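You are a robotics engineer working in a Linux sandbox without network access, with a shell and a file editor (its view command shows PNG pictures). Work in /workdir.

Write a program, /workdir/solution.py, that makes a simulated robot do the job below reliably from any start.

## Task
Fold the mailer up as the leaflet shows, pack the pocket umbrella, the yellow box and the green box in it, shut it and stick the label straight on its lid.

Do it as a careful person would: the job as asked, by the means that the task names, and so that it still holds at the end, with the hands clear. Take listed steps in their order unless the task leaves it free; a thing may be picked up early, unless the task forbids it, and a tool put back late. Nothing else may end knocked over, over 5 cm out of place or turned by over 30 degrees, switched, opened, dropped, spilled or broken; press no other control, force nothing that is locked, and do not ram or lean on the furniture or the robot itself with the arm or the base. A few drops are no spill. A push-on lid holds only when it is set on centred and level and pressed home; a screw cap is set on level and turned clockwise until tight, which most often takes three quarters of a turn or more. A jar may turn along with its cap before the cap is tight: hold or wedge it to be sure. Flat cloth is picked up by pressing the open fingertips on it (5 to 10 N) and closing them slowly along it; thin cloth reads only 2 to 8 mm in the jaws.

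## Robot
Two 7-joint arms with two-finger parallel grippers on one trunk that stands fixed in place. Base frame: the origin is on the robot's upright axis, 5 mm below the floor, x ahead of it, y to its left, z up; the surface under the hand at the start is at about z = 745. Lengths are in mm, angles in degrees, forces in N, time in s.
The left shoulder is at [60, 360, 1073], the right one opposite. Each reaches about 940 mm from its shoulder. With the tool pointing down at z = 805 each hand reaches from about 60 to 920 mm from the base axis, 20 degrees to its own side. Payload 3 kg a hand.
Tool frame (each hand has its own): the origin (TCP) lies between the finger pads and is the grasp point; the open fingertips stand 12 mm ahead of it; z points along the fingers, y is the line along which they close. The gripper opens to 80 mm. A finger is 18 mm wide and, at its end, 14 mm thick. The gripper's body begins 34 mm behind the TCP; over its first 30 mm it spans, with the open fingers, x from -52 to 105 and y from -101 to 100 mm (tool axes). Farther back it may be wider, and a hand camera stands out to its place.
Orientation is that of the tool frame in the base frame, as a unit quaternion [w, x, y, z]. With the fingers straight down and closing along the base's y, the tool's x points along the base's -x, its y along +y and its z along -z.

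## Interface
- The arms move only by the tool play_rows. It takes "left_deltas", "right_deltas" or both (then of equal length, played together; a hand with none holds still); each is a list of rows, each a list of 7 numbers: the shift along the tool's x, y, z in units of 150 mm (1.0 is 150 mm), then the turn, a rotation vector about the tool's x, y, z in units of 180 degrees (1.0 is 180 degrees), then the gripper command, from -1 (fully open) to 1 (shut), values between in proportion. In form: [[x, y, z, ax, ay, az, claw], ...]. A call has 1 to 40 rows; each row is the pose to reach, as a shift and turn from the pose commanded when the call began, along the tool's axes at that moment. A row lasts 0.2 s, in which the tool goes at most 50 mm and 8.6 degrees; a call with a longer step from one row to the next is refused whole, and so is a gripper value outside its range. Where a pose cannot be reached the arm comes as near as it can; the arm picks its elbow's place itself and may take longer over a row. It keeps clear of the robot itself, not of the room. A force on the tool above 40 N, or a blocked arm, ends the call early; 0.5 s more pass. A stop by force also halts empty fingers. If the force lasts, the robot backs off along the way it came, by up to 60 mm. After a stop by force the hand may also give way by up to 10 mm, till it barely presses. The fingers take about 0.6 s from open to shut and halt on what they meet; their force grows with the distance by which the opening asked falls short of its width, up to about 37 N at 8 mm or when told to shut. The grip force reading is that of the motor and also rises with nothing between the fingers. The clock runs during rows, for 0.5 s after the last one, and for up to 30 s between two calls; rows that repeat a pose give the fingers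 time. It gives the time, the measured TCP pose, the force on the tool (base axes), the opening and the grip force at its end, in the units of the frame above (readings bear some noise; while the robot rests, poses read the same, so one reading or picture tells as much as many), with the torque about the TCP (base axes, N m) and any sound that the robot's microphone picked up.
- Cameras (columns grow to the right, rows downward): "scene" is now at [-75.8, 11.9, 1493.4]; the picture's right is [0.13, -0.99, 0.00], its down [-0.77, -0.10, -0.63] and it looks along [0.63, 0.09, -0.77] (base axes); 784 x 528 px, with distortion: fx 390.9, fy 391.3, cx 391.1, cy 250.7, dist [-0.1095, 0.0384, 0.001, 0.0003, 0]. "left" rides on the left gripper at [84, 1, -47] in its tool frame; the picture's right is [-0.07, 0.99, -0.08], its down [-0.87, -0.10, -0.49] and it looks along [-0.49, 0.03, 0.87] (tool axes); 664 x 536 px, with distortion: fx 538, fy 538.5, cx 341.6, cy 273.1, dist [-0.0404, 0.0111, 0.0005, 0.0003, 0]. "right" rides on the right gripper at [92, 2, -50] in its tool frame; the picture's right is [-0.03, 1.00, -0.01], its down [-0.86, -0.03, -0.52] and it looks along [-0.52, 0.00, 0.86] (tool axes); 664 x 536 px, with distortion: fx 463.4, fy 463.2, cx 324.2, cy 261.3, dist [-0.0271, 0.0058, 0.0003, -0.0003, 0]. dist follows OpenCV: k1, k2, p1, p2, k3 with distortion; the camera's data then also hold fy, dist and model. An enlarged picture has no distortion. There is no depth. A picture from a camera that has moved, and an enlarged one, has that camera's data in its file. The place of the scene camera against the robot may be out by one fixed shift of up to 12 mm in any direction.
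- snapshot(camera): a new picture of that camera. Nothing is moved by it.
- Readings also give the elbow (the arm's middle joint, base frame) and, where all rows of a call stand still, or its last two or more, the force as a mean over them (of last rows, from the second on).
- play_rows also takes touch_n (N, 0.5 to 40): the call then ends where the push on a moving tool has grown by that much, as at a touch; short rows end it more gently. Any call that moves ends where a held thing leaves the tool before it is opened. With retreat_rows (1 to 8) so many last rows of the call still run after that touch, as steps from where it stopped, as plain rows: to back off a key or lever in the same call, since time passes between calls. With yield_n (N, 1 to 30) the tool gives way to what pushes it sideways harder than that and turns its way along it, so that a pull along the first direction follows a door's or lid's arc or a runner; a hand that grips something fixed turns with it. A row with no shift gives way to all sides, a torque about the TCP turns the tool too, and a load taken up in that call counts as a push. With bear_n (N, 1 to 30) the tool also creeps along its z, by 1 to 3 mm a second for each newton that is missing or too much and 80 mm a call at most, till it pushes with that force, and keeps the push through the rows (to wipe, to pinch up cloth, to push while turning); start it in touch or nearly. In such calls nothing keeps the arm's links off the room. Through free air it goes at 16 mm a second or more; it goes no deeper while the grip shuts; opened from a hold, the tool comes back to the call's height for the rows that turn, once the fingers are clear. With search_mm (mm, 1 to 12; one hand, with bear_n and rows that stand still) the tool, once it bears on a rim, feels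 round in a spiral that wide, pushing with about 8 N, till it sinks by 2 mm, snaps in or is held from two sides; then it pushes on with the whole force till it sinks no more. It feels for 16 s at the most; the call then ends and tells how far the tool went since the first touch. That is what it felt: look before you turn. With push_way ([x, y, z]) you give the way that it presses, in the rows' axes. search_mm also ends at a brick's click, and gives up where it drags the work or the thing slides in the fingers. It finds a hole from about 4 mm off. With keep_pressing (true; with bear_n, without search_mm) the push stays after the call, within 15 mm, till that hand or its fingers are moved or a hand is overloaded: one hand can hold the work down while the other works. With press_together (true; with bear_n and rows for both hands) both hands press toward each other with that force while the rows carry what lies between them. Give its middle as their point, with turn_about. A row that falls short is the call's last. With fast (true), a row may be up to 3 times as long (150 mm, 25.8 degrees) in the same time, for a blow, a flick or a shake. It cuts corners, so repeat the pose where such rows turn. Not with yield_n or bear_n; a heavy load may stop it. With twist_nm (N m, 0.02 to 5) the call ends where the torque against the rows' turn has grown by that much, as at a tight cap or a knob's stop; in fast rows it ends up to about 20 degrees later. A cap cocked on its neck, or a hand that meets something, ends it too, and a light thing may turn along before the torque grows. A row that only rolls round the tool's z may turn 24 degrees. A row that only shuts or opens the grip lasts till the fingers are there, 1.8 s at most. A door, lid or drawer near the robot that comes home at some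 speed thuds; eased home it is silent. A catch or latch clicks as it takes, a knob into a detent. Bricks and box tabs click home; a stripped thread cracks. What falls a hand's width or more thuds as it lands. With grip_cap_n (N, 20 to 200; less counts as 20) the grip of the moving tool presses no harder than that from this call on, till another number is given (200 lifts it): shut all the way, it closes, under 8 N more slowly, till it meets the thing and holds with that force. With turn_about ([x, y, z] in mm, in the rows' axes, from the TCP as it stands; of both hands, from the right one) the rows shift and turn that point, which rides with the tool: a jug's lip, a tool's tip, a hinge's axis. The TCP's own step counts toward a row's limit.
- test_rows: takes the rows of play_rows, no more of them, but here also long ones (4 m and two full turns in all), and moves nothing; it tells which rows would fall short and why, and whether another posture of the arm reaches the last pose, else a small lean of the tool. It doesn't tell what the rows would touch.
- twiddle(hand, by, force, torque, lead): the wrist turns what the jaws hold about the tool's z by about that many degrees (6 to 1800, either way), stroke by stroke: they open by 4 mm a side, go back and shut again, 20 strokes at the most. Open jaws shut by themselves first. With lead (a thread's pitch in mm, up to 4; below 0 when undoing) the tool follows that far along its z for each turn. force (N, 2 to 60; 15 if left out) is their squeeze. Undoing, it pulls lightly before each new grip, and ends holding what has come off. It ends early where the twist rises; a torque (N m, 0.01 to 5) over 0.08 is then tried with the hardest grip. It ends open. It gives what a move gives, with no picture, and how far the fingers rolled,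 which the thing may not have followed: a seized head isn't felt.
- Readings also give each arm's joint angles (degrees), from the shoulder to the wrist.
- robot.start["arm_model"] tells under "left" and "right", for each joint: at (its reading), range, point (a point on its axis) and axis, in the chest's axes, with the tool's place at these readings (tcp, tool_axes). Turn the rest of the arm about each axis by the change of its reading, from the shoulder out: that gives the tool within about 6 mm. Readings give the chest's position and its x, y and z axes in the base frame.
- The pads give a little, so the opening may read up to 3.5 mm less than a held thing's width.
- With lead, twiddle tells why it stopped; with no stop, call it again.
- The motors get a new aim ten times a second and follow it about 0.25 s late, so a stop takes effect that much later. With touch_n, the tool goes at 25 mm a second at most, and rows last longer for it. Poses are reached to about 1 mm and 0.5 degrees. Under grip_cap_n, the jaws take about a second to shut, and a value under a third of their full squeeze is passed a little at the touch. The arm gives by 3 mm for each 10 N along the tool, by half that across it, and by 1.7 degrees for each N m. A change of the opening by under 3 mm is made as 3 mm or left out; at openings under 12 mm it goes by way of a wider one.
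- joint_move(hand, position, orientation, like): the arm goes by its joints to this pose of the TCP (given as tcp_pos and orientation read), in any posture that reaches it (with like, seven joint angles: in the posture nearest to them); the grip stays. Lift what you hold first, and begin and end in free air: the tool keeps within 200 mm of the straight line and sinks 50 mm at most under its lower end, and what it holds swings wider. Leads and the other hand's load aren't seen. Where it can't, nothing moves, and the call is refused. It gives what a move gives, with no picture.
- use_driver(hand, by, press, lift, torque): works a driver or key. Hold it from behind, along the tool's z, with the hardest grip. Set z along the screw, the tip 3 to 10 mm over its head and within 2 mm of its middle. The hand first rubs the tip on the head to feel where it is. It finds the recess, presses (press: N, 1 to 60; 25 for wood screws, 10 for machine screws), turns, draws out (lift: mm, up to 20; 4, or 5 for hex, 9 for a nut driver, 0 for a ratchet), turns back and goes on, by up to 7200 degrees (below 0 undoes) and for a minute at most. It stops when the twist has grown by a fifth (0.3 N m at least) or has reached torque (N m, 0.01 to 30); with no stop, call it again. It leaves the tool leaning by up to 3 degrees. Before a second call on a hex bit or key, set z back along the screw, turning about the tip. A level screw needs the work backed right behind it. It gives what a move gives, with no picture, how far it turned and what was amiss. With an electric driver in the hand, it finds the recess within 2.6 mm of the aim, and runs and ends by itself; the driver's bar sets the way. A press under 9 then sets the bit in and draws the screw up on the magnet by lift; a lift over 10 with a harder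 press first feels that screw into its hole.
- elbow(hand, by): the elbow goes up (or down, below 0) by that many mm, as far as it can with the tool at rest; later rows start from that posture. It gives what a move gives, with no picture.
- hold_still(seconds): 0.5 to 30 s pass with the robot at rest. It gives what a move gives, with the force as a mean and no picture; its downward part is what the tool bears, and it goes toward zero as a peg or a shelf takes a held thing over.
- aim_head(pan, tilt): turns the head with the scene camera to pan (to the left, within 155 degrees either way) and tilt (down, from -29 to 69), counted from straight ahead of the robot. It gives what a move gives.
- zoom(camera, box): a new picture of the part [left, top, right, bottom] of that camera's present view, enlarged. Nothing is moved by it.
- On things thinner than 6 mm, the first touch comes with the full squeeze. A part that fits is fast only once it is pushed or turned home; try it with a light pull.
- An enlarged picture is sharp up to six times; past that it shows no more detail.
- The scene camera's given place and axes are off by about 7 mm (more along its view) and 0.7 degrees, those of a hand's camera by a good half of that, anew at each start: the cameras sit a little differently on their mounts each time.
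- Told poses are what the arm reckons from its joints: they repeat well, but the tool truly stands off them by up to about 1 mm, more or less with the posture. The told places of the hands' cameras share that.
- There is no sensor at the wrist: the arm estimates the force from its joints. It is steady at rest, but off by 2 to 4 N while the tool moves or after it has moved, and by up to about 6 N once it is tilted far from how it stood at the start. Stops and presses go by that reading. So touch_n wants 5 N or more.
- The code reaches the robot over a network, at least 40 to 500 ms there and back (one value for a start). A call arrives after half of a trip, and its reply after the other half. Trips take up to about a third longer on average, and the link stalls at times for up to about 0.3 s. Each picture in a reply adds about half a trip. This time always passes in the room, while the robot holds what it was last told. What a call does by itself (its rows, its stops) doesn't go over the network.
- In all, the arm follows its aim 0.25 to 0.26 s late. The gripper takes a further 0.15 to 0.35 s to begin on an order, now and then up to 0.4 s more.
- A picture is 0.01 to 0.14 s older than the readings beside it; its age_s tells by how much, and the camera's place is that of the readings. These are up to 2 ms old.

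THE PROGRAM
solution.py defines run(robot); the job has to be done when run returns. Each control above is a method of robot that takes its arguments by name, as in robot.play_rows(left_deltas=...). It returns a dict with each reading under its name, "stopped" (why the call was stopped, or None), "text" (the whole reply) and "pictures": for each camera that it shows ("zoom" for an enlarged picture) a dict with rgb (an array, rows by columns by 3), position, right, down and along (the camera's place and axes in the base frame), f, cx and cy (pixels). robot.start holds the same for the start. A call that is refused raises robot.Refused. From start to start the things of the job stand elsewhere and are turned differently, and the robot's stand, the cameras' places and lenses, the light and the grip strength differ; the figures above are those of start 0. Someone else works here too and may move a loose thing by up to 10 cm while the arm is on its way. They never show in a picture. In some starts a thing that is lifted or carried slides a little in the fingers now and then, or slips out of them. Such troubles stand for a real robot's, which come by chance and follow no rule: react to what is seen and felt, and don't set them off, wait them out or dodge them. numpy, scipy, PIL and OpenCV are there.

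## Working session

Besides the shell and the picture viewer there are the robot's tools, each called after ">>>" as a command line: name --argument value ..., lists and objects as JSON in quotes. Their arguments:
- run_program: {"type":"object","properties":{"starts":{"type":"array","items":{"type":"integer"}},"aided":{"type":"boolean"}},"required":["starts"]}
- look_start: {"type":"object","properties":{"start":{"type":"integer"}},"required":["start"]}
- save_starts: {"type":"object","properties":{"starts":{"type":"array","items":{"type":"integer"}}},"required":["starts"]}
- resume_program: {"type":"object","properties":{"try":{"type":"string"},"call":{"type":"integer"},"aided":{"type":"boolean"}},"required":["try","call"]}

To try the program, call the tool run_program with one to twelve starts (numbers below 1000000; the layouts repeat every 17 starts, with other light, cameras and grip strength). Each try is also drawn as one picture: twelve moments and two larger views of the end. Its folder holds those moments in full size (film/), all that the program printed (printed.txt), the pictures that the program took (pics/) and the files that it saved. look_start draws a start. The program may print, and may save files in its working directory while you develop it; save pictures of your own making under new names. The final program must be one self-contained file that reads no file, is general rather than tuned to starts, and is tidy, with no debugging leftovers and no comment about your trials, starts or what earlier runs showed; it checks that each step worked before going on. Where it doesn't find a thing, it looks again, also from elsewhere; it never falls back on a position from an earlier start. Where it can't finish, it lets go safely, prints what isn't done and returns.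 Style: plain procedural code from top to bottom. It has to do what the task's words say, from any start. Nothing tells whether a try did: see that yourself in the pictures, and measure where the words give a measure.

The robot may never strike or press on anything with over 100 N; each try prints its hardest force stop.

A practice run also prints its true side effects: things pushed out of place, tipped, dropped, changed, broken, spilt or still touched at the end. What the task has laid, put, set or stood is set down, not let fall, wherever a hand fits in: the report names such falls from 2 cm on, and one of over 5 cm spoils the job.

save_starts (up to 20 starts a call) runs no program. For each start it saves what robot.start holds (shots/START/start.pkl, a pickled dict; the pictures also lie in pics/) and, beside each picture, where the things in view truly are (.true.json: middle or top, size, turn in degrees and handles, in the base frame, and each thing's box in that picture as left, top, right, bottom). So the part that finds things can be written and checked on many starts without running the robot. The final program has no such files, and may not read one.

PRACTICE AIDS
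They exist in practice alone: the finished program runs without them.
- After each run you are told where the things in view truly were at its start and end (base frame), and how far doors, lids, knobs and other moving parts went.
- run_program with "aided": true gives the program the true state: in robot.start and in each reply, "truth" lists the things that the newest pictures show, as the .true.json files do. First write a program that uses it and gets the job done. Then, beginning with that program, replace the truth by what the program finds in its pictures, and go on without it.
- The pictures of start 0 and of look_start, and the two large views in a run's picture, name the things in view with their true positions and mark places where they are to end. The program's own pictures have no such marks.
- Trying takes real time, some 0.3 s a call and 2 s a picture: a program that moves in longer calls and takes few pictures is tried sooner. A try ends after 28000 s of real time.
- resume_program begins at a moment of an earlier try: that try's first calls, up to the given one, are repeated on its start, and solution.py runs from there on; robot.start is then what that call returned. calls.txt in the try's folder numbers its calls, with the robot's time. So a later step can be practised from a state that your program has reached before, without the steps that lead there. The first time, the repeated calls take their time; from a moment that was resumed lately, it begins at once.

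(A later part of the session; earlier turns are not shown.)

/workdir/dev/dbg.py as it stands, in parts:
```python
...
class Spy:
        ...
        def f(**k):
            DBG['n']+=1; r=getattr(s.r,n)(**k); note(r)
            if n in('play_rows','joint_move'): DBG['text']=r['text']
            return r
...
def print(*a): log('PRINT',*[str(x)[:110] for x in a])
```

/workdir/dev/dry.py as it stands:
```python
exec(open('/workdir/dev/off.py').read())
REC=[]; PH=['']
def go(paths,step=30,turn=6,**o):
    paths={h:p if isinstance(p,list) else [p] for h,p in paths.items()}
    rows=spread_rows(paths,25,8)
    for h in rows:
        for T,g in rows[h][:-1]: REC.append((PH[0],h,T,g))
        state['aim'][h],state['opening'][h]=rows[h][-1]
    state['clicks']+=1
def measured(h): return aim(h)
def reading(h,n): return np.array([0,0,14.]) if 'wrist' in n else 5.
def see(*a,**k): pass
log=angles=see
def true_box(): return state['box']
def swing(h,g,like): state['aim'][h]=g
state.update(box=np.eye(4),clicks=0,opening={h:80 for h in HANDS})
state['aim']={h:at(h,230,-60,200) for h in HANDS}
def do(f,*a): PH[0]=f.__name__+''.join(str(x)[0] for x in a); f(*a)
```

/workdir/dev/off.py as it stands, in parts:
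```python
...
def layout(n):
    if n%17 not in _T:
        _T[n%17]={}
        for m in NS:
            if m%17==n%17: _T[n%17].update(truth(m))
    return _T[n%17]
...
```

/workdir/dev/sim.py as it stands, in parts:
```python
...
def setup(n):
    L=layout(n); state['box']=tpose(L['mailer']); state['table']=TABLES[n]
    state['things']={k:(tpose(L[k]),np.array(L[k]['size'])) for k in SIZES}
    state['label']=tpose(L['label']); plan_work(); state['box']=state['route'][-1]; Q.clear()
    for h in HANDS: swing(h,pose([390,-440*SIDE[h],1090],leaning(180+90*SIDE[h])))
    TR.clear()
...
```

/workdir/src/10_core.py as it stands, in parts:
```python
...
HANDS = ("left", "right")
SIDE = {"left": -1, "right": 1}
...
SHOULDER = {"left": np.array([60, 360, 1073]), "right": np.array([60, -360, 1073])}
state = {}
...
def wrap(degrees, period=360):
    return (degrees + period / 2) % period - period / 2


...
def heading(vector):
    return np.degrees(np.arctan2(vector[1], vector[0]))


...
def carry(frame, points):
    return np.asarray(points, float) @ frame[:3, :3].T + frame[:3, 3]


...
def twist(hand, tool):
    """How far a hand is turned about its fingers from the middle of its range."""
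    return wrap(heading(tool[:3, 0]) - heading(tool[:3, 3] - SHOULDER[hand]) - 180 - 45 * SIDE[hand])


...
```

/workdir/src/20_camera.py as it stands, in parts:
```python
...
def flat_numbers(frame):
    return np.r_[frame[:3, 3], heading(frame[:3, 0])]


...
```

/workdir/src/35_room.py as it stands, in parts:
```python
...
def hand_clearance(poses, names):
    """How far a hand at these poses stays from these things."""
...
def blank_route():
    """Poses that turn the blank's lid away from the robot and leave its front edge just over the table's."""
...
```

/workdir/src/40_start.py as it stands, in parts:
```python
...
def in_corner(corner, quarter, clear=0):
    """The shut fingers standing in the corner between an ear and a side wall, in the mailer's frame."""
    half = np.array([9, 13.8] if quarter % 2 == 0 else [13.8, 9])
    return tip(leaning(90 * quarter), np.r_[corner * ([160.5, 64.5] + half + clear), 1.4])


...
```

```bash
cd /workdir; cat src/50_fold.py src/60_pack.py
```

```text
# ---------------------------------------------------------------- folding the tray

def at(hand, u, v, w, camera=270, out=0, rear=0):
    """A tool pose on the hand's own side of the mailer, given as for the right side."""
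    side = SIDE[hand]
    return state["box"] @ pose([side * u, v, w], leaning(270 + side * (camera - 270), side * out, rear))


def ready(hand, camera):
    """Brings a hand beside the mailer, its arm in a known posture."""
    swing(hand, at(hand, 250, -30, 160, camera))


def stroke(hand, keys):
    """Waypoints from rows of u, v, w, camera, out, rear, opening."""
    return [(at(hand, *key[:6]), key[6]) for key in keys]


def rolled(angle):
    """The bottom panel turned up about the back crease."""
    return about([0, HALF_DEPTH, 1.5], -X, angle)


def on_front_wall(hand, front, roll=0):
    """The pinch on the front wall, in the mailer's frame."""
    side = SIDE[hand]
    return (rolled(roll) @ about([0, -HALF_DEPTH, 1.5], -X, front)
            @ pose([side * 75, -HALF_DEPTH - 44, 1.5], axes(Y, side * X)))


def under_edge(roll, steep, depth, opening):
    """The right hand's lower finger as a ramp, reaching by a depth under the blank's front edge."""
    edge = carry(rolled(roll), [75, -119, 0])
    return state["box"] @ tip(rot(-X, steep) @ axes(Y, X), edge, opening / 2, 0, 12 - depth), opening


def raise_walls():
    """Lifts the blank by its front edge and rolls it over the back crease, then turns the front wall up."""
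    box = state["box"]
    under = [under_edge(*key) for key in [(0, 64, 9, 80), (2, 58, 10, 80), (5, 51, 11, 80), (10, 50, 18, 80), (15, 50, 18, 50)]
             + [(roll, 50, 18, 40) for roll in range(20, 46, 5)]]
    before = pose(-11 * box[:3, 1]) @ under[0][0]
    holding = [box @ tip(leaning(270, 0, 22), [-45, 102, w], 0, -8) for w in (120, 20, -2)]
    glide("left", [(holding[0], 80), holding[1]])
    move("left", holding[2], 4)
    bear("left", 14)
    glide("right", [(at("right", 75, -90, 150, 360), 80), up(before, 60), up(before, 25)])
    move("right", [before] + under[:4], 5, 3)
    see('ramp', box)
    move("right", under[4:], 10)
    move("right", (box @ on_front_wall("right", 0, 50), 10), 6)
    pinch("right", "front wall")
    move("right", [box @ on_front_wall("right", 0, angle) for angle in range(55, 76, 5)], 15)
    glide("left", [back(aim("left"), 50), at("left", 230, 120, 130, 270, 15, 20), at("left", 300, 60, 150, 240, 25)])
    near = box @ pose(-np.clip(box[0, 3] - 430, 0, 130) * Y)
    move("right", [near @ pose((angle - 125) / 5 * Y) @ on_front_wall("right", 0, angle) for angle in range(80, 126, 5)], 15)
    move("right", [between(box, near, max(0, angle - 55) / 70) @ on_front_wall("right", max(0, 55 - angle), angle)
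                   for angle in range(120, -1, -5)], 20)
    move("right", [box @ on_front_wall("right", angle) for angle in range(60, 91, 5)])


def pinch(hand, panel):
    if not 1 < jaws(hand, 0, grip_cap_n=200) < 6:
        raise Trouble(f"the {panel} is not in the {hand} hand")


def slide_to(hand, place):
    """Draws the mailer over the table by the wall that the hand holds."""
    grasp = inv(state["box"]) @ aim(hand)
    move(hand, [between(state["box"], place, part) @ grasp for part in (0.25, 0.5, 0.75, 1)], 15, 3)
    state["box"] = place


BACK_EAR = [(150, 66, 26, 180, 42, 5, 80), (153, 56, 28, 180, 42, 5, 64), (154, 30, 41, 183, 39, 1, 59),
            (141, 14, 48, 187, 37, -4, 55), (119, 9, 52, 190, 34, -8, 50), (107, 23, 53, 218, 22, -7, 36),
            (89, 44, 52, 245, 9, -6, 22), (75, 58, 49, 265, 0, -5, 14)]
FRONT_EAR = [(140, -128), (146, -94), (137, -71), (112, -57), (89, -57), (75, -64), (64, -75)]


def fold_ears(hand):
    sweep = stroke(hand, BACK_EAR)
    ready(hand, 220)
    glide(hand, [(at(hand, 215, 66, 110, 180, 42, 5), 80), at(hand, 180, 66, 50, 180, 42, 5)])
    move(hand, sweep[:1], 12)
    move(hand, sweep[1:5], 10)
    move(hand, sweep[5:], 10)
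    glide(hand, stroke(hand, [(70, 30, 75, 265, 0, -5, 14), (100, 0, 120, 280, 0, 0, 14), (140, -128, 100, 350, 0, 0, 60)]))
    move(hand, [at(hand, u, v, 44, 350) for u, v in FRONT_EAR], 12)
    glide(hand, [at(hand, 66, -62, 100, 350), at(hand, 150, -62, 130, 330)])


def tilt_up(holder, angle):
    """The holder's motion that tips the mailer up about the bottom edge on its own side."""
    side = SIDE[holder]
    return state["box"] @ about([side * HALF_WIDTH, 0, 0], side * Y, angle) @ inv(state["box"])


def outer_finger(hand, u, w, lean, opening):
    """The waypoint that puts the front edge of the outer finger's pad at (u, w)."""
    half = opening / 2
    return at(hand, u - half * cos(lean) + 12 * sin(lean), -15, w + half * sin(lean) + 12 * cos(lean), 270, lean), opening


def inner_finger(hand, u, w, lean, opening, thickness=0):
    """The waypoint that puts a front edge of the inner finger at (u, w)."""
    span = opening + thickness
    return outer_finger(hand, u + span * cos(lean), w - span * sin(lean), lean, opening)


def on_door(angle, radius):
    return HALF_WIDTH + radius * cos(angle) + 1.5 * sin(angle), 1.5 + radius * sin(angle) - 1.5 * cos(angle)


def crease_door(hand):
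    holder = OTHER[hand]
    level = aim(holder)
    ready(hand, 270)
    glide(hand, [outer_finger(hand, 255, 90, 45, 80), outer_finger(hand, 250, 20, 45, 80)])
    move(holder, tilt_up(holder, 8) @ level, 10, 2)
    move(hand, outer_finger(hand, 208, 20, 45, 80), 10)
    move(holder, level, 10, 2)
    move(hand, [outer_finger(hand, *on_door(angle, 104), 45, 80) for angle in range(15, 81, 8)], 12)
    glide(hand, [outer_finger(hand, *on_door(angle, radius), 45, 80) for angle, radius in ((60, 104), (40, 104), (15, 150))])


def take_front_wall(hand, lean):
    grasp = at(hand, 75, -HALF_DEPTH - 1.5, 45.5 + lean / 6, 360, lean, -2)
    ready(hand, 360)
    glide(hand, [(back(grasp, 80), 24), back(grasp, 40)])
    move(hand, grasp, 12)
    pinch(hand, "front wall")


def leave_front_wall(hand):
    go({hand: measured(hand)})
    jaws(hand, 24)
    glide(hand, [back(aim(hand), 70), at(hand, 230, -50, 140, 330, 20)])


def hold_ears(hand):
    """Drags the back ear forward with the palm till it lies on both ears, which keeps the two walls up."""
    press = [back(at(hand, u, v, w, 375, -0.26 * lean, 0.97 * lean), -34) for u, v, w, lean in
             ((124, -2, 77, 0), (124, -2, 65, 1.5), (124, -19, 61.5, 1.5), (124, -30, 58, 1.5),
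              (123, -40, 55, 1.7), (122, -52, 53.5, 1.8), (122, -60, 53.5, 1.8), (121, -60, 49.5, 2.5))]
    ready(hand, 360)
    glide(hand, [(up(press[0], 70), 0), press[0]], 15)
    move(hand, press, 4)
    see('straddle', state["box"])


def on_top(angle, radius):
    return HALF_WIDTH - radius * sin(angle) + 1.5 * cos(angle), 1.5 + WALL + radius * cos(angle) + 1.5 * sin(angle)


def roll_side(hand):
    """Raises the outer wall and rolls the inner wall over the ears, between the open fingers."""
    box = state["box"]
    ready(hand, 270)
    glide(hand, [inner_finger(hand, 226, 130, 30, 46, 12), inner_finger(hand, 226, 50, 30, 46, 12)])
    move(hand, [inner_finger(hand, *on_door(angle, np.interp(angle, [40, 80], [112, 82])), np.clip(angle, 30, 45), 46, 12)
                for angle in (24, *range(30, 91, 10))], 10)
    move(hand, [inner_finger(hand, *on_top(angle, 25), 45, 46, 12) for angle in (15, 30, 45)]
         + [inner_finger(hand, *on_top(angle, 18), 45, 46) for angle in (60, 72)], 4)
    see('roll', box)
    move(hand, [inner_finger(hand, 71, 68, 40, 46), inner_finger(hand, 60, 52, 25, 52), inner_finger(hand, 60, 34, 10, 48),
                inner_finger(hand, 68, 22, -3, 40)], 5, 3)
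    see('roll', box)
    move(hand, [inner_finger(hand, 80, 23, 1, 27), inner_finger(hand, 85, 23, 2, 27)], 3, 2)
    see('roll', box)


def lock_side(hand):
    """Squeezes the rolled wall, and presses it down with the palm, till its tabs click."""
    clicks = state["clicks"]
    for attempt in range(2):
        jaws(hand, 0, grip_cap_n=20)
        see('shut', state["box"])
        for lean in (5, -3, 6, -4, 7, -4):
            if reading(hand, "grip_width") < 11:
                break
            go({hand: at(hand, 99.5, -15, 33, 270, lean)}, 2, 2)
            see('rock', state["box"])
        go({hand: [at(hand, 99.5, -15, 30), at(hand, 99.5, -15, 19)]}, 2, 2)
        see('lock', state["box"])
        go({hand: at(hand, 99.5, -15, 28)}, 3)
        jaws(hand, 14)
        go({hand: at(hand, 99.5, -15, 17)}, 2)
        see('lock', state["box"])
        go({hand: at(hand, 99.5, -15, 30)}, 5)
        if state["clicks"] > clicks:
            break
    else:
        raise Trouble("the tabs did not click")
    jaws(hand, 30)
    glide(hand, [at(hand, 99, -15, 100), at(hand, 200, -30, 150, 290, 20)])


def fold_left_side():
    slide_to("right", state["places"]["folding"])
    see('slid', state["box"])
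    fold_ears("left")
    crease_door("left")
    see('ears', state["box"])
    take_front_wall("left", 12)
    leave_front_wall("right")
    fold_ears("right")
    move("left", state["box"] @ on_front_wall("left", 88.5))
    see('ears', state["box"])
    hold_ears("right")
    leave_front_wall("left")
    keep('upright', [look_at(carry(state["box"], [0, 40, 130]), 190)])
    roll_side("left")
    lock_side("left")


def fold_right_side():
    glide("right", [up(aim("right"), 70), at("right", 200, -40, 140, 290, 20)])
    take_front_wall("left", 32)
    see('door')
    crease_door("right")
    see('door')
    roll_side("right")
    lock_side("right")
    slide_to("left", state["places"]["packing"])
    leave_front_wall("left")


# ---------------------------------------------------------------- packing

def in_tray(hand, v, w, lean):
    """The fingertips on the mailer's middle line, closing along it, the wrist leant to the front."""
    return state["box"] @ tip(leaning(270 + 90 * SIDE[hand], 0, -lean), np.array([10 * SIDE[hand], v, w]))


def bring(hand, name, camera):
    """Carries the held item to the tray's front corner, clear of the lid."""
    u, v, w = (inv(state["box"]) @ aim(hand))[:3, 3]
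    beside = at(hand, 270, min(v, 0), w, camera)
    move(hand, lift_over(hand, name, beside) + [at(hand, 220, -55, 100, camera)], 25)


def pack_umbrella(hand):
    """Lays the umbrella in the tray, which bends the lid back, and pushes it to the back wall."""
    take_front_wall(OTHER[hand], 40)
    width = take(hand, "pocket umbrella", True)
    bring(hand, "pocket umbrella", 360)
    move(hand, in_tray(hand, -50, 85, 8))
    move(hand, [in_tray(hand, 10, 76, 8), in_tray(hand, 10, 22, 5)], 10)
    see("umb")
    jaws(hand, width + 7)
    move(hand, [in_tray(hand, 10, 50, 8), (in_tray(hand, -10, 70, 8), 40)], 10)
    jaws(hand, 0)
    move(hand, [in_tray(hand, *key) for key in ((-29, 45, 0), (-29, 25, 0), (-23, 21, 0), (44 - width, 21, 4))], 4)
    glide(hand, [in_tray(hand, -25, 50, 8), in_tray(hand, -50, 100, 8), at(hand, 230, -60, 115, 360)], 20)
    leave_front_wall(OTHER[hand])
    see("umb")


def pack_box(hand, name, side):
    """Lays a small box in a front corner of the tray."""
    length = take(hand, name, True)
    slant = leaning(270, -15 * side)
    over = [state["box"] @ tip(slant, np.array([side * u, -28, w]), side * length / 2) for u, w in
            ((68 - length, 85), (76 - length, 40), (78 - length, 15))]
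    bring(hand, name, 300)
    move(hand, over[0])
    go({hand: over[1:]}, 5, touch_n=15)
    jaws(hand, length + 6)
    glide(hand, over[1::-1] + [at(hand, 230, -60, 115, 300)], 20)
    see("box")


def pack():
    for attempt in range(9):
        withdraw(*HANDS)
        inside = locate_mailer({**TRAY, "lid": -15}, ["lid"])[1]
        for name in inside:
            state["things"].pop(name, None)
        missing = [name for name in ITEMS if name in state["things"]]
        if not missing:
            items()
            return
        name = missing[0]
        hand = nearest_hand(find(name)[0])
        taken = [np.sign(inside[other]) for other in ITEMS[1:] if other in inside]
        try:
            if name == "pocket umbrella":
                pack_umbrella(hand)
            else:
                pack_box(hand, name, -(taken + [SIDE[hand]])[0])
        except Trouble as trouble:
            print(f"Trying again: {trouble}.")
            let_go()
    raise Trouble(f"the {name} could not be packed")
```

```bash
cd /workdir; cat src/70_shut.py src/80_label.py src/90_job.py; cat dev/dbg.py dev/e28.py dev/e34.py dev/mk dev/final dev/lg
```

```text
# ---------------------------------------------------------------- shutting the lid

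def lid_frame(angle):
    """On the lid's crease: x along it, y out of the lid's outer face, z along the lid."""
    return state["box"] @ pose([0, HALF_DEPTH, WALL + 1.5], rot(X, angle))


def wing_frame(hand, angle, lid):
    return lid_frame(lid) @ pose([SIDE[hand] * WING_HINGE, 0, 0], rot(Z, -SIDE[hand] * angle))


def flap_frame(angle, lid):
    return lid_frame(lid) @ pose([0, 0, LID], rot(X, angle))


def on_wing(hand, angle, lid):
    side = SIDE[hand]
    return wing_frame(hand, angle, lid) @ pose([side * 44, 0, 66], leaning(270 + side * 90, side * 52))


def on_flap(angle, lid):
    return flap_frame(angle, lid) @ pose([70, 0, 39], leaning(180, 60))


def crease_flap(lid):
    take_front_wall("left", 40)
    grasp = on_flap(0, lid)
    ready("right", 220)
    glide("right", [(at("right", 260, 40, 260, 180, 45), 40), back(grasp, 90), back(grasp, 40)])
    move("right", grasp, 12)
    jaws("right", 0, grip_cap_n=200)
    move("right", [on_flap(*key) for key in np.linspace((0, lid), (115, lid), 24)])
    move("right", [on_flap(angle, lid) for angle in range(110, 59, -5)])
    jaws("right", 30)
    glide("right", [back(aim("right"), 60), at("right", 260, 20, 230, 220, 20)])
    leave_front_wall("left")


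def crease_wings(lid):
    for hand in HANDS:
        ready(hand, 360)
    both({hand: [(back(on_wing(hand, 0, lid), 90), 40), back(on_wing(hand, 0, lid), 45)] for hand in HANDS}, 30)
    both({hand: on_wing(hand, 0, lid) for hand in HANDS}, 12)
    both({hand: (aim(hand), 0) for hand in HANDS})
    keys = [(0, 0, lid), (35, 35, -27), (120, 35, -27), (47, 47, -27), (47, 120, -27), (35, 35, -27)]
    for first, second in zip(keys, keys[1:]):
        both({hand: [on_wing(hand, key[index], key[2]) for key in np.linspace(first, second, 13)[1:]]
              for index, hand in enumerate(HANDS)}, 20, 8)
        if max(second) > 100: see('wing', state["box"])
    both({hand: (aim(hand), 60) for hand in HANDS})
    both({hand: [up(back(aim(hand), 35), 20), at(hand, 230, 0, 190, 300, 20)] for hand in HANDS})


def round_wing(hand, lid, slope, along=73, slant=27, out=0, behind=0):
    """The shut fingers behind the lid and the palm on the wing's corner, slanting so that it holds the tray back."""
    side = SIDE[hand]
    fingers = np.array([-side * cos(20) * cos(slant), cos(20) * sin(slant), -sin(20)])
    place = carry(lid_frame(lid), [side * (92 + out), 1.5 + behind, along])
    return tip(lid_frame(slope)[:3, :3] @ axes(fingers, Z), place, -13 * side, -9, -5), 0


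def drawn(waypoint, distance):
    return back(waypoint[0], distance), waypoint[1]


def lower_by_wings(lid):
    """Folds the wings in and creases the lid so far down that it keeps them inside the walls."""
    for hand in HANDS:
        ready(hand, 240)
    both({hand: [at(hand, 220, 90, 190, 220, 35), round_wing(hand, lid, lid + 6, out=60, behind=30)] for hand in HANDS})
    both({hand: round_wing(hand, lid, lid + 6, behind=12) for hand in HANDS}, 8)
    see('fork', state['box'])
    keys = [*np.linspace((lid, lid + 6), (14, 20), 6), (22, 20, 67), (30, 19, 63), (37, 15, 62, 24), (42, 12, 62, 10),
            (48, 15, 62, -3), (58, 20, 62, -3), (68, 25, 62, -3), (75, 30, 62, -3)]
    both({hand: [round_wing(hand, *key) for key in keys] for hand in HANDS}, 10)
    see('lower', state["box"])
    both({hand: [round_wing(hand, 58, 20, 62, -3), round_wing(hand, 30, 15, 62, -3), at(hand, 220, 50, 170, 240, 35)]
          for hand in HANDS})


def round_hinge(lid, clear=0):
    """One fingertip on the lid and the other behind the back wall."""
    front = carry(inv(state["box"]) @ lid_frame(lid), [-35, 1.5, 62])
    rear = np.array([-35, HALF_DEPTH + 1.5 + clear, 45])
    fingers = cos(30) * unit(np.cross(rear - front, X)) + sin(30) * X
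    return state["box"] @ tip(axes(fingers, -X), (front + rear) / 2, 0, 8), min(norm(rear - front), 80)


def before_flap(flap, lid, radius=36, clear=0):
    place = carry(flap_frame(flap, lid), [-25, 1.5 + clear, radius])
    return tip(state["box"][:3, :3] @ leaning(270, 0, -20), place, 0, -8), 50


def tuck_flap(lid):
    box = state["box"]
    ready("left", 300)
    ready("right", 270)
    glide("left", [at("left", 150, 70, 200, 330, 20), drawn(round_hinge(lid, 10), 40)])
    move("left", [round_hinge(lid, 10), round_hinge(57)], 6)
    glide("right", [at("right", 120, -70, 200, 290, 20), before_flap(55, 56, 36, 50)])
    move("right", [before_flap(flap, 57) for flap in range(50, 116, 5)], 6)
    see('tuck', box)
    keys = ((113, 60, 36), (111, 64, 35), (108, 68, 32), (104, 72, 28), (100, 76, 22))
    both({"left": [round_hinge(key[1]) for key in keys], "right": [before_flap(*key) for key in keys]}, 4)
    see('tuck', box)
    glide("right", [before_flap(100, 76, 18, 20), at("right", 40, -85, 110, 290, 15, -12)])
    move("left", [round_hinge(lid) for lid in (80, 84, 88)], 4)
    glide("right", (at("right", 30, -50, 95, 310, 25, -10), 20))
    go({"right": at("right", 30, -50, 66, 310, 25, -10)}, 5, touch_n=20)
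    see('press', box)
    glide("right", [up(aim("right"), 40), at("right", 230, -60, 150, 270)])
    glide("left", [back(aim("left"), 60), at("left", 230, 0, 150, 330)])


def lid_angle(folds):
    folds = locate_mailer({**TRAY, **folds}, ["lid"])[0]
    return folds["lid"] + folds["back wall"] - 90


def shut():
    creased = {"flap": 57, "left wing": 50, "right wing": 50}
    withdraw(*HANDS)
    lid = lid_angle({"lid": -25})
    crease_flap(lid)
    crease_wings(lid)
    withdraw(*HANDS)
    lower_by_wings(lid_angle({**creased, "lid": lid}))
    withdraw(*HANDS)
    tuck_flap(lid_angle({**SHUT, "lid": 45, "flap": 57}))
    withdraw(*HANDS)
    if locate_mailer(SHUT)[1]:
        raise Trouble("the lid did not stay shut")


# ---------------------------------------------------------------- the label

LID_TOP = 60


def peel_label():
    """Pinches the label's free corner from the side and lifts it off the feeder."""
    feeder = find("label feeder")
    views = [look_at(feeder[0][:3, 3] + 60 * Z, 130)]
    label, share = label_on_feeder(views, feeder)
    swing("right", above("right", label @ pose(-20 * Y, leaning(270)), 120))
    jaws("right", 80)
    views.append(look("right"))
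    label, share = label_on_feeder(views, feeder)
    keep('label', views); check_label(label, share)
    grasp = label @ tip(leaning(270, 58), np.array([16, -38, 0]))
    glide("right", [(up(back(grasp, 45), 60), 30), back(grasp, 45) @ pose(-8 * Y)])
    move("right", grasp, 5)
    jaws("right", 0, grip_cap_n=200)
    move("right", up(grasp, 50), 4)
    move("right", up(grasp, 100), 10)


def with_label(u, w):
    return state["box"] @ tip(leaning(270, 52), np.array([u, -38, w]))


def dab(hand, tool):
    move(hand, up(tool, 9))
    feel(hand, tool, 8)


def lay_label():
    holding = state["box"] @ tip(leaning(180, -22), np.array([0, 15, LID_TOP]), 0, 8)
    move("right", [with_label(30, 170), with_label(30, 105)], 25)
    ready("left", 360)
    glide("left", (at("left", 60, 0, 150, 360, 10), 80))
    keep('held', [look("left"), look_at(carry(state["box"], [20, 0, 70]), 130)]); check_label()
    move("right", [with_label(30, 92), with_label(35, 83), with_label(38, 75)], 3)
    glide("left", (up(holding, 30), 0))
    dab("left", holding)
    jaws("right", 10)
    move("right", with_label(65, 77), 4)
    glide("right", [with_label(100, 120), at("right", 230, -60, 170)])
    withdraw("right")
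    glide("left", [up(holding, 30), (at("left", 0, 0, 170, 360), 80)])


def press_label():
    views = [look("left")]
    label, share = fit_label(views, state["box"] @ pose([25, 0, LID_TOP]), [10, 10, 0, 5])
    keep('laid', views); check_label(label, share)
    jaws("left", 0)
    for u in (-20, 0, 20):
        for v in (0, -31, 31):
            dab("left", label @ tip(leaning(180), np.array([u, v, 0])))
            move("left", up(aim("left"), 12))
    glide("left", (at("left", 0, 0, 170, 360), 80))
    keep('done', [look("left")]); check_label()
    withdraw(*HANDS)


# ---------------------------------------------------------------- the job

def survey():
    withdraw(*HANDS)
    calibrate()
    check_box("cal")
    for name in SIZES:
        find(name)
    feeder = state["things"]["label feeder"]
    state["label"] = label_on_feeder([look_at(feeder[0][:3, 3] + 60 * Z, 130)], feeder)[0]
    plan_work()


def run(robot):
    steps = [(survey, "find the things"), (clear_room, "make room"), (turn_blank, "turn the blank"),
             (raise_walls, "raise the front and back walls"), (fold_left_side, "fold the left side"),
             (fold_right_side, "fold the right side"), (pack, "pack the items"), (shut, "shut the lid"),
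             (peel_label, "peel the label"), (lay_label, "lay the label on the lid"), (press_label, "press the label on")]
    begin(robot)
    for index, (step, _) in enumerate(steps):
        try:
            step()
        except (Trouble, robot.Refused) as trouble:
            print(f"Stopped: {trouble}. Not done: {', '.join(name for _, name in steps[index:])}.")
            let_go()
            return
    print("The mailer is folded, packed, shut and labelled.")

# ======== debug
import pickle, sys
from PIL import Image
LOG=open('log.txt','w')
def log(*a): LOG.write(' '.join(map(str,a))+'\n'); LOG.flush()
np.set_printoptions(precision=1,suppress=True,linewidth=200)
TRUTH={}; DBG={'n':0,'verbose':True,'k':0}
class Spy:
    def __init__(s,r): s.r=r; s.start=r.start; s.Refused=r.Refused
    def __getattr__(s,n):
        def f(**k):
            DBG['n']+=1; r=getattr(s.r,n)(**k); note(r)
            if n in('play_rows','joint_move'): DBG['text']=r['text']
            return r
        return f
def note(r):
    for t in r.get('truth') or []: TRUTH[t['name']]=t
_begin=begin
def begin(robot):
    _begin(Spy(robot)); note(robot.start)
    for h in HANDS:
        if reading(h,'finger_force')>8: state['opening'][h]=0
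_go=go
def go(paths,*a,**k):
    goal={h:(p[-1] if isinstance(p,list) else p) for h,p in paths.items()}; goal={h:(g[0] if isinstance(g,tuple) else g) for h,g in goal.items()}
    s=_go(paths,*a,**k); r=state['readings']; f=sys._getframe(1)
    while f.f_code.co_name in('move','glide','jaws','both'): f=f.f_back
    extra=[l[-170:] for l in DBG['text'].split('\n') if not l.startswith(('heard: click','time_s','left_','right_','left joints','right joints','chest','head','stop'))]
    if (DBG['verbose'] and f.f_code.co_name not in('bear',)) or extra or (s and 'touch_n' not in k):
        log(f" #{DBG['n']} {f.f_code.co_name}",*[f"{h[0]} e{gap(measured(h),goal[h])} F{np.round(reading(h,'wrist_force')).astype(int)} g{r[h+'_grip_width']}"+(str(reading(h,'joint angles').astype(int)) if s or DBG.get('q') else '') for h in paths],(s or '').replace('the force on the tool passed its limit','force')[:50],extra or '')
    return s
def _proj(c,P):
    P=np.asarray(P,float)-c['position']; z=P@c['along']; x=P@c['right']/z; y=P@c['down']/z
    if c.get('dist') is not None:
        k1,k2,p1,p2,k3=c['dist']; r2=x*x+y*y; g=1+r2*(k1+r2*(k2+r2*k3)); x,y=x*g,y*g
    return np.array([c['cx']+c['f']*x,c['cy']+c['f']*y])
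SHORT={'front wall':'f','back wall':'b','lid':'lid','tuck flap':'flap','front ear':'fe','back ear':'be','outer wall':'H1','wall top':'H2','inner wall':'H3','lid wing':'w'}
def short(n):
    n=n[7:]
    for s in('left ','right '):
        if n.startswith(s): return SHORT.get(n[len(s):],n)+s[0].upper()
    return SHORT.get(n,n)
def see(name,M=None,half=230,cam='scene'):
    R=state['robot']; M=state['box'] if M is None else M
    if name in DBG.get('skip',()): return
    if cam=='scene':
        if 'scene' not in DBG: DBG['scene']=R.snapshot(camera='scene')['pictures']['scene']
        c=DBG['scene']; P=M[:3,3]+[0,0,60]; p=_proj(c,P); w=half*c['f']/((P-c['position'])@c['along'])
        r=R.zoom(camera='scene',box=[int(b) for b in(max(0,p[0]-w),max(0,p[1]-w*.67),min(783,p[0]+w),min(527,p[1]+w*.67))])
    else: r=R.snapshot(camera=cam)
    c=list(r['pictures'].values())[0]; DBG['k']+=1; name='%02d%s'%(DBG['k'],name); T=r.get('truth') or []
    log(f"#{DBG['n']} pic",name,' '.join(f"{short(t['name'])}={t['now']:.1f}" for t in sorted(T,key=lambda t:t['name']) if 'now' in t and abs(t['now'])>1.5 and not(DBG.get('late') and 88<t['now']<91 and short(t['name'])[:2] not in('li','fl','wL','wR'))),*[('at',flat_numbers(inv(state['box'])@true_box())[[0,1,3]].round().astype(int).tolist(),t['tilt']) for t in T if t['name']=='mailer'])
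    DBG['k']-=1; keep(name[2:],[view_of(c,cam)])
def true_box():
    t=TRUTH['mailer']; return pose([*t['centre'][:2],t['foot_top_z'][0]],rot(Z,t['yaw']))
def ang(n): return TRUTH['mailer '+n]['now']
# ======== experiment
def guard(f):
    def run(robot):
        try: f(robot)
        except Exception as e:
            import traceback; log('EXC',repr(e)[:300],[(t.name,t.lineno) for t in traceback.extract_tb(e.__traceback__)[1:]]); see('exc',state['box'],400)
    return run
def angles(name,M):
    R=state['robot']; T={}
    for cam in('left','right','scene'):
        for t in R.snapshot(camera=cam).get('truth') or []: T[t['name']]=t
    log(f"#{DBG['n']} ang",name,' '.join(f"{short(n)}={t['now']:.1f}" for n,t in sorted(T.items()) if 'now' in t and abs(t['now'])>1.5 and not(DBG.get('late') and 88<t['now']<91 and short(t['name'])[:2] not in('li','fl','wL','wR'))),[(t['centre'],t['yaw'],t['tilt']) for t in T.values() if t['name']=='mailer'])
def true_item(name):
    t=TRUTH[name]; return pose([*t['centre'][:2],t['foot_top_z'][0]],rot(Z,t['yaw'])),np.array(t['size'])
def items():
    if not TRUTH: return
    M=true_box()
    log('  items',*[f"{n[:6]} {carry(inv(M),TRUTH[n]['centre'])} y{wrap(TRUTH[n]['yaw']-TRUTH['mailer']['yaw'],180):.0f} t{TRUTH[n]['tilt']}" for n in('pocket umbrella','yellow box','green box')])
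def keep(name,views):
    DBG['k']+=1
    for i,view in enumerate(views):
        v=dict(view); v['tone']=np.round(np.exp(v['tone'])-6).astype('u1'); v['state']={k:x for k,x in state.items() if k not in('robot','scene')}
        pickle.dump((v,state['readings'],dict(TRUTH)),open('%02d%s%d.view'%(DBG['k'],name,i),'wb')); Image.fromarray(v['tone']).save('%02d%s%d.png'%(DBG['k'],name,i))
def check_item(name,views):
    if name in TRUTH:
        p,s=state['things'][name]; P,S=true_item(name); e=(p-P)[:2,3]; t=wrap(heading(p[:3,0])-heading(P[:3,0]),180)
        if norm(e)>5 or abs(t)>4 or max(abs(s-S))>8: keep(name[:5],views); log(f"#{DBG['n']}",name[:6],'err',e,round(t,1),s-S)
def check_box(name,share=0,folds={}):
    if name=='locate' and not DBG.get('loc') and share>.55 and (not TRUTH or max(abs(flat_numbers(inv(true_box())@state['box'])))<3): return
    log(f"#{DBG['n']}",name,flat_numbers(state['box']).round()[[0,1,3]],round(share,2),'err',flat_numbers(inv(true_box())@state['box']) if TRUTH else '',*[f"{k}={v:.0f}/{TRUTH.get('mailer '+k.replace('wing','lid wing').replace('flap','tuck flap'),{}).get('now')}" for k,v in folds.items()])
def check_label(L=None,share=0):
    t=TRUTH.get('label'); T=flat_pose(*t['centre'],t['yaw']) if t else None
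    log(f"#{DBG['n']} label",*(['on box',flat_numbers(inv(true_box())@T),t['tilt'],t['foot_top_z']] if t else []),*([round(share,2),'err',flat_numbers(inv(T if t else state['box'])@L)] if L is not None else []))
def dump(name):
    LOG.write(f"[{DBG['n']} {name}] "); LOG.flush(); pickle.dump({k:x for k,x in state.items() if k not in('robot','readings')},open(name+'.state','wb'))
def restore(run,name):
    import glob; s=pickle.load(open(glob.glob(f'/workdir/runs/{run}*/{name}.state')[0],'rb')); state.update(s)
def steps(*fs):
    for f in fs: f(); dump(f.__name__)
def brief(name,cams=('scene',),want=None):
    T={}
    for cam in cams:
        for t in state['robot'].snapshot(camera=cam).get('truth') or []: T[t['name']]=t
    d={short(n):t['now'] for n,t in sorted(T.items()) if 'now' in t}
    if 'mailer lid' in T and 'b' not in d:
        p=carry(inv(true_box()),T['mailer lid']['centre']); d['b']=np.degrees(np.arctan2(p[2]-1.5,p[1]-61.6))-T['mailer lid']['now']/2
    log(f"#{DBG['n']}",name,' '.join(f"{k}={v:.1f}" for k,v in d.items() if (k in want.split() if want else abs(v)>1.5)),*[h[0]+str(np.round(reading(h,'wrist_force')@state['box'][:3,:3]).astype(int)) for h in HANDS],flat_numbers(inv(state['box'])@true_box())[[0,1,3]].round().astype(int))
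ALL='survey clear_room turn_blank raise_walls fold_left_side fold_right_side pack shut peel_label lay_label press_label'.split()
def resume(robot,run,name,**k):
    begin(robot); a=state['aim'],state['opening']; restore(run,name); DBG.update(verbose=False,late=1); DBG.update(k); DBG['n']+=1
    if max(gap(aim(h),a[0][h])[0] for h in HANDS)>12: state['aim'],state['opening']=a
def rest(name,last=None): steps(*[globals()[n] for n in ALL[ALL.index(name)+1:ALL.index(last)+1 if last else None]])
def print(*a): log('PRINT',*[str(x)[:110] for x in a])
def run(robot):
    begin(robot); DBG.update(verbose=False,late=1,skip=('ramp','slid','ears','roll','rock','shut','lock','wing','umb','box','door'))
    steps(*[globals()[n] for n in ALL])
def B(n): brief(n,('scene','left','right'),'wL wR lid flap')
def run(robot):
    resume(robot,'098_start4','pack',n=310,loc=1,verbose=True); lid=lid_angle({"flap": 57, "left wing": 50, "right wing": 50,"lid": -20})
    lower_by_wings(lid); withdraw(*HANDS); DBG['verbose']=False
    tuck_flap(lid_angle({**SHUT, "lid": 45, "flap": 57}))
#!/bin/bash
cd /workdir; cat src/*.py dev/dbg.py dev/$1.py > solution.py; echo "run=guard(run)" >> solution.py; python3 -m py_compile solution.py
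#!/usr/bin/env python3
import glob,re
t=''.join(open(f).read() for f in sorted(glob.glob('/workdir/src/*.py')))
t=''.join(l for l in t.splitlines(True) if not re.match(r'\s*(see|log|keep|items|check_item|check_box|check_label|brief)\(|\s*state\["debug"\]',l))
t=re.sub(r'\n( +)else:\n(?!\1 )','\n',t)
open('/workdir/solution.py','w').write(t); compile(t,'solution.py','exec')
#!/bin/bash
n=$1; [ -z "$n" ] && n=$(ls /workdir/runs | sort | tail -1 | cut -d_ -f1)
for d in /workdir/runs/$n*; do echo $d; cut -c1-${W:-330} $d/log.txt | grep -E "${G:-.}" | tail -${T:-400}; done
```

```bash
cd /workdir; cat dev/sim.py; cat dev/t23.py; cat dev/ed.py; cat dev/off.py; nproc
```

```text
# offline arm posture simulation of the src steps
exec(open('/workdir/dev/dry.py').read())
Q={}; TR=[]
def swing(h,g,swivel=0):
    like=np.array([SIDE[h]*heading(g[:3,3]-SHOULDER[h]),0,0,140,swivel,40,-45-SIDE[h]*twist(h,g)-swivel])
    q,e=G.ik(h,g,like,80)
    for k in range(25): q,e=G.ik(h,g,q+0.3*(like-q),30)
    if h in Q:
        A=G.fk(h,Q[h])[0]
        for t in (.2,.4,.6,.8):
            p=Q[h]*(1-t)+q*t; TR.append(('swing'+h[0].upper(),{**Q,h:p},{k:0 for k in HANDS},state['box']))
    Q[h]=q; state['aim'][h]=g
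def go(paths,step=30,turn=6,**o):
    paths={h:p if isinstance(p,list) else [p] for h,p in paths.items()}
    rows=spread_rows(paths,30,8); f=sys._getframe(1)
    while f.f_code.co_name in('move','glide','jaws','both'): f=f.f_back
    for i in range(len(next(iter(rows.values())))-1):
        E={h:0 for h in HANDS}
        for h in rows: Q[h],E[h]=G.ik(h,rows[h][i][0],Q[h],12)
        TR.append((f.f_code.co_name+''.join(h[0] for h in paths).upper(),dict(Q),E,state['box']))
    for h in rows: state['aim'][h],state['opening'][h]=rows[h][-1]
    state['clicks']+=1
    return 'touch' if o.get('touch_n') and f.f_code.co_name=='feel' else None
keep=check_box=check_item=check_label=items=see
TABLES=pickle.load(open('/workdir/dev/tables.pkl','rb'))
def setup(n):
    L=layout(n); state['box']=tpose(L['mailer']); state['table']=TABLES[n]
    state['things']={k:(tpose(L[k]),np.array(L[k]['size'])) for k in SIZES}
    state['label']=tpose(L['label']); plan_work(); state['box']=state['route'][-1]; Q.clear()
    for h in HANDS: swing(h,pose([390,-440*SIDE[h],1090],leaning(180+90*SIDE[h])))
    TR.clear()
def spheres(h,q):
    F,P,A=G.fk(h,q); w=P[4]; y=A[5]; z=A[4]*np.sign(A[4]@(w-P[3])); t=lambda d:F[:3,3]-d*F[:3,2]
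    S=[(w+85*y,48),(w+90*y-60*z,40),(w+70*y-130*z,35),(w+30*y-190*z,50),(w-230*z,60),(w-300*z,60),(P[3]+50*A[3],62),(P[3]-50*A[3],62),(w,55),(t(240),48),(t(207),50),(t(160),46),(t(125),46)]
    return np.array([s[0] for s in S]),np.array([s[1] for s in S]),F
def armgap(Q):
    (a,r,F),(b,s,H)=spheres('left',Q['left']),spheres('right',Q['right']); d=norm(a[:,None]-b,axis=2)-r[:,None]-s
    hp=lambda T:carry(T,np.r_[HAND_POINTS,[(x,y,-100) for x in(-22,22) for y in(-101,-50,0,50,101)]])
    return d.min(),min((norm(hp(F)[:,None]-b,axis=2)-s).min(),(norm(hp(H)[:,None]-a,axis=2)-r).min())
def report(lim=30):
    out={}
    def bad(k,v,l):
        if v<l: out[k]=int(min(v,out.get(k,999)))
    for name,Q,E,M in TR:
        a,b=armgap(Q); bad(name+' gap',a,lim); bad(name+' hgap',b,10)
        for h in HANDS:
            lo,hi=np.array(G.AM[h]['range']).T; m=np.minimum(Q[h]-lo,hi-Q[h])
            if h[0].upper() in name[-2:]: bad(f'{name} {h[0]}j{m.argmin()+1}',m.min(),6); bad(f'{name} {h[0]}err',-E[h],-2)
    return out
def locate_mailer(f,l=()):
    return {**f,'lid':-23},({} if f is SHUT else dict(IN))
IN={}; _pu,_pb=pack_umbrella,pack_box
def pack_umbrella(h): _pu(h); IN['pocket umbrella']=0
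def pack_box(h,n,s): _pb(h,n,s); IN[n]=s
def find(n,h=0): return state['things'][n]
def fit_thing(v,n,e=None): return state['things'][n]
look=look_at=see; lies_there=lambda v,n:True
def label_on_feeder(v,f): return state['label'],1
def fit_label(v,f,fr): return f,1
def jaws(h,o,**k):
    state['opening'][h]=o; f=sys._getframe(1)
    if f.f_code.co_name=='take': l=f.f_locals; return state['things'][l['name']][1][0 if len(l['way'])>1 else 1]
    return 3
def whole(n):
    IN.clear(); setup(n); B=state['box']; state['box']=state['route'][0]; clear_room()
    for k in range(5):
        withdraw(*HANDS); r=blank_route(); r=plan_stroke(r)[0]; push_blank(r); state['box']=r[-1]
        if gap(B,r[-1])[1]<3: break
    withdraw(*HANDS)
    for f in (raise_walls,fold_left_side,fold_right_side,pack,shut,peel_label,lay_label,press_label): f()
def score():
    g=min(armgap(t[1])[0] for t in TR); lo,hi=np.array(G.AM['left']['range']).T
    m=np.min([np.minimum(t[1][h]-np.array(G.AM[h]['range'])[:,0],np.array(G.AM[h]['range'])[:,1]-t[1][h]) for t in TR for h in HANDS],0); e=max(max(t[2].values()) for t in TR)
    return g,m.min(),m.argmin()+1,e
def trial(f,M):
    state['box']=flat_pose(M[0],M[1],745,M[2]); Q.clear()
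    for h in HANDS: swing(h,at(h,300,-30,200,270))
    TR.clear(); f(); g,m,j,e=score(); return f"{g:3.0f}/{m:2.0f}j{j}"+('E' if e>2 else ' ')
PL=[(490,0,-90),(530,0,-90),(573,0,-90),(520,90,-90),(496,200,-100)]
def trace(pat,every=3,lim=14):
    T=[t for t in TR if t[0].startswith(pat)]
    for t in T[::max(every,len(T)//lim)]:
        print(t[0],*[f"{t[1][h].astype(int)} {G.fk(h,t[1][h])[0][:3,3].astype(int)} e{t[2][h]:.0f}" for h in HANDS if h[0].upper() in t[0][-2:]],round(armgap(t[1])[0]))
exec(open('sim.py').read())
for n in [int(a) for a in sys.argv[1:]] or range(17):
    whole(n); print(n,*[flat_numbers(f).round().astype(int)[[0,1,3]] for f in state['places'].values()],', '.join(f'{k} {v}' for k,v in report(36).items() if k!='pack_umbrellaL gap' and not(k[-2:]=='j4' and v>1))[:420])
def sub(p,*pairs):
    import glob; p=glob.glob('/workdir/src/'+p+'*')[0] if p[0].isdigit() else '/workdir/'+p
    s=open(p).read()
    for a,b in zip(pairs[::2],pairs[1::2]):
        assert a in s,(p,a[:60]); s=s.replace(a,b)
    open(p,'w').write(s)
def fn(p,name,text):
    import glob,re; p=glob.glob('/workdir/src/'+p+'*')[0] if p[0].isdigit() else '/workdir/'+p
    s=open(p).read(); m=re.search(r'^def '+name+r'\(.*?(?=\n\n\n|\n\Z)',s,re.S|re.M); assert m,name
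    text=text.strip('\n'); open(p,'w').write(s[:m.start()]+text+s[m.end():] if text else s[:m.start()-3]+s[m.end():])
# load src for offline use, with geo as G
import sys,glob; sys.path.insert(0,'/workdir/dev')
import geo as G
for f in sorted(glob.glob('/workdir/src/*.py')): exec(open(f).read())
def check(hand,path,q=None):
    out=G.follow(hand,[p[0] if isinstance(p,tuple) else p for p in path],q); sh=np.array([60,-360*SIDE[hand],1073])
    d=[norm(G.fk(hand,q)[1][4]-sh) for q,e in out]
    return f"err {max(e for q,e in out):.0f} margin {min(G.margin(hand,q) for q,e in out):.0f} wrist {min(d):.0f}-{max(d):.0f} q0 {out[0][0]} q1 {out[-1][0]}"
import pickle,time,os
from tr import truth
from PIL import Image
state['mount']={c:np.eye(4) for c in('scene','left','right')}
NS=sorted(int(d) for d in os.listdir('/workdir/shots'))
def shot(n): s=pickle.load(open(f'/workdir/shots/{n}/start.pkl','rb')); return {c:view_of(p,c) for c,p in s['pictures'].items()}
_T={}
def layout(n):
    if n%17 not in _T:
        _T[n%17]={}
        for m in NS:
            if m%17==n%17: _T[n%17].update(truth(m))
    return _T[n%17]
def tpose(t): return flat_pose(*t['centre'][:2],t['foot_top_z'][0],t['yaw'])
def rgb(view):
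    x=np.exp(view['tone'])-6; return np.ascontiguousarray((255*np.clip(x/np.percentile(x,99),0,1)**.8).astype('u1'))
def tiles(ims,cols=4,w=400):
    ims=[cv2.resize(i,(w,int(i.shape[0]*w/i.shape[1])),interpolation=cv2.INTER_AREA) for i in ims]; h=max(i.shape[0] for i in ims)
    G.show([np.pad(i,((0,h-i.shape[0]),(0,0),(0,0))) for i in ims],cols)
np.set_printoptions(precision=1,suppress=True,linewidth=200)
def runs(p): return sorted(glob.glob(f'/workdir/runs/{p}*'))
def kept(d,name):
    v,r,T=pickle.load(open(f'{d}/{name}.view','rb')); v['tone']=np.log(v['tone'].astype('f4')+6); v['T']=T; v['r']=r; return v
2
```

```bash
cd /workdir/dev; cat dry.py | head -40; cat > t32.py <<'E'
exec(open('sim.py').read())
for n in [int(a) for a in sys.argv[1:]] or range(17):
    setup(n); state['box']=state['route'][0]; r=blank_route(); L=layout(n)
    print(n,'table',flat_numbers(state['table']).round(),'box',flat_numbers(r[0]).round(),'->',flat_numbers(r[-1]).round(),'feeder',flat_numbers(state['label']).round(),len(r))
    if len(sys.argv)>1:
      for corner in np.array([(1, 1), (1, -1), (-1, 1), (-1, -1)]):
        print(' c',corner,'slant',np.array([abs(wrap(heading(frame[:2, :2] @ (corner * [170, 75])) + 90)) for frame in r]).round().astype(int)[::2])
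        for h in HANDS:
            print('   ',h,'reach',np.array([norm(carry(frame, [*corner * [170, 75] * SIDE[h], 220]) - SHOULDER[h]) for frame in r]).round().astype(int)[::2])
            for q in range(4):
                P=[f@in_corner(corner*SIDE[h],q) for f in r]
                if h=='right': print('     q',q,'clr',np.array([hand_clearance([p],['label feeder']) for p in P]).astype(int)[::2],'tw',int(twist(h,P[0])),int(twist(h,P[-1])))
E
python3 t32.py; python3 t32.py 6
```

```text
exec(open('/workdir/dev/off.py').read())
REC=[]; PH=['']
def go(paths,step=30,turn=6,**o):
    paths={h:p if isinstance(p,list) else [p] for h,p in paths.items()}
    rows=spread_rows(paths,25,8)
    for h in rows:
        for T,g in rows[h][:-1]: REC.append((PH[0],h,T,g))
        state['aim'][h],state['opening'][h]=rows[h][-1]
    state['clicks']+=1
def measured(h): return aim(h)
def reading(h,n): return np.array([0,0,14.]) if 'wrist' in n else 5.
def see(*a,**k): pass
log=angles=see
def true_box(): return state['box']
def swing(h,g,like): state['aim'][h]=g
state.update(box=np.eye(4),clicks=0,opening={h:80 for h in HANDS})
state['aim']={h:at(h,230,-60,200) for h in HANDS}
def do(f,*a): PH[0]=f.__name__+''.join(str(x)[0] for x in a); f(*a)
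0 table [343.  33. 745.  -6.] box [448.   7. 745. -98.] -> [447.  70. 745. -96.] feeder [ 656. -280.  819. -130.] 8
1 table [328. -50. 741.  -6.] box [ 443.  -82.  741. -105.] -> [442.  68. 741. -96.] feeder [ 652. -321.  815. -101.] 9
2 table [315.  -4. 747.   0.] box [541. -32. 747. 103.] -> [413.  70. 747. -90.] feeder [ 534. -370.  821.  -53.] 41
3 table [327.  -2. 741.   6.] box [ 485.   46.  741. -107.] -> [419.  69. 741. -84.] feeder [ 623. -274.  816. -108.] 12
4 table [318.  92. 742.  -0.] box [504. 141. 742. -97.] -> [417.  70. 742. -90.] feeder [ 566. -255.  817. -107.] 9
5 table [419. -82. 733.   1.] box [593.  94. 733. 141.] -> [516.  70. 733. -89.] feeder [ 758. -387.  807. -117.] 34
6 table [293.  20. 750.   7.] box [528. -36. 750. -25.] -> [387.  69. 750. -83.] feeder [ 624. -331.  824.  -70.] 19
7 table [325.  48. 746.  -1.] box [499.  30. 746.  42.] -> [424.  70. 746. -91.] feeder [ 605. -327.  820. -119.] 34
8 table [250. -20. 731.   6.] box [424. -41. 731. -76.] -> [341.  69. 731. -84.] feeder [ 626. -342.  805.  -96.] 9
9 table [283. 107. 739.  -1.] box [426.  68. 739. -72.] -> [382.  70. 739. -91.] feeder [ 628. -191.  813.  -86.] 11
10 table [269.  85. 747.  -6.] box [406.  46. 747. -75.] -> [367.  70. 747. -96.] feeder [ 381. -331.  821. -113.] 12
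11 table [226. 156. 741.   5.] box [467. 166. 741.  -2.] -> [328. 127. 741. -85.] feeder [ 490. -182.  815.  -85.] 24
12 table [391.   0. 749.  -2.] box [644. -81. 749.  69.] -> [493.  70. 749. -92.] feeder [ 537. -423.  823.  -80.] 40
13 table [483. -14. 738.  -0.] box [637. -44. 738. 141.] -> [583.  70. 738. -91.] feeder [ 756. -347.  812.  -80.] 33
14 table [312. -31. 747.  -4.] box [429. -67. 747. -90.] -> [417.  70. 747. -93.] feeder [ 503. -400.  821. -118.] 8
15 table [387.   6. 732.   2.] box [533.  74. 732. -84.] -> [483.  70. 732. -87.] feeder [ 691. -352.  807.  -93.] 8
16 table [346. -37. 737.   4.] box [478. -62. 737. -60.] -> [437.  69. 737. -85.] feeder [ 593. -342.  811.  -63.] 13
6 table [293.  20. 750.   7.] box [528. -36. 750. -25.] -> [387.  69. 750. -83.] feeder [ 624. -331.  824.  -70.] 19
 c [1 1] slant [89 89 89 81 72 64 56 47 39 31]
    left reach [494 479 463 430 393 370 342 325 308 286]
    right reach [735 741 748 708 671 636 610 588 556 511]
     q 0 clr [50 50 50 50 50 50 50 50 50 50] tw 83 19
     q 1 clr [50 50 50 50 50 50 50 50 50 50] tw 174 109
     q 2 clr [50 50 50 50 50 50 50 50 50 50] tw -96 -160
     q 3 clr [50 50 50 50 50 50 50 50 50 50] tw -5 -70
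 c [ 1 -1] slant [41 41 41 33 25 16  8  0  9 17]
    left reach [442 431 419 407 395 398 401 412 417 410]
    right reach [627 630 634 583 535 494 464 442 416 385]
     q 0 clr [-11   5  23  12  18  21  50  50  50  50] tw 92 9
     q 1 clr [16 28 37 14 21 23 50 50 50 50] tw -177 100
     q 2 clr [-13   4  21  30  50  50  50  50  50  50] tw -87 -170
     q 3 clr [-14   2  20  13  19  21  50  50  50  50] tw 2 -79
 c [-1  1] slant [139 139 139 147 155 164 172 180 171 163]
    left reach [804 790 777 754 723 703 671 639 599 552]
    right reach [588 600 614 622 637 649 675 702 719 724]
     q 0 clr [50 50 50 50 50 50 50 50 50 50] tw 56 -5
     q 1 clr [50 50 50 50 50 50 50 50 50 50] tw 146 83
     q 2 clr [50 50 50 50 50 50 50 50 50 50] tw -123 174
     q 3 clr [50 50 50 50 50 50 50 50 50 50] tw -33 -96
 c [-1 -1] slant [ 91  91  91  99 108 116 124 133 141 149]
    left reach [773 762 752 741 725 718 702 687 662 626]
    right reach [445 457 469 475 492 511 546 584 617 641]
     q 0 clr [50 50 50 50 50 50 50 50 50 50] tw 60 -16
     q 1 clr [50 50 50 50 50 50 50 50 50 50] tw 150 73
     q 2 clr [50 50 50 50 50 50 50 50 50 50] tw -119 163
     q 3 clr [50 50 50 50 50 50 50 50 50 50] tw -29 -106
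```

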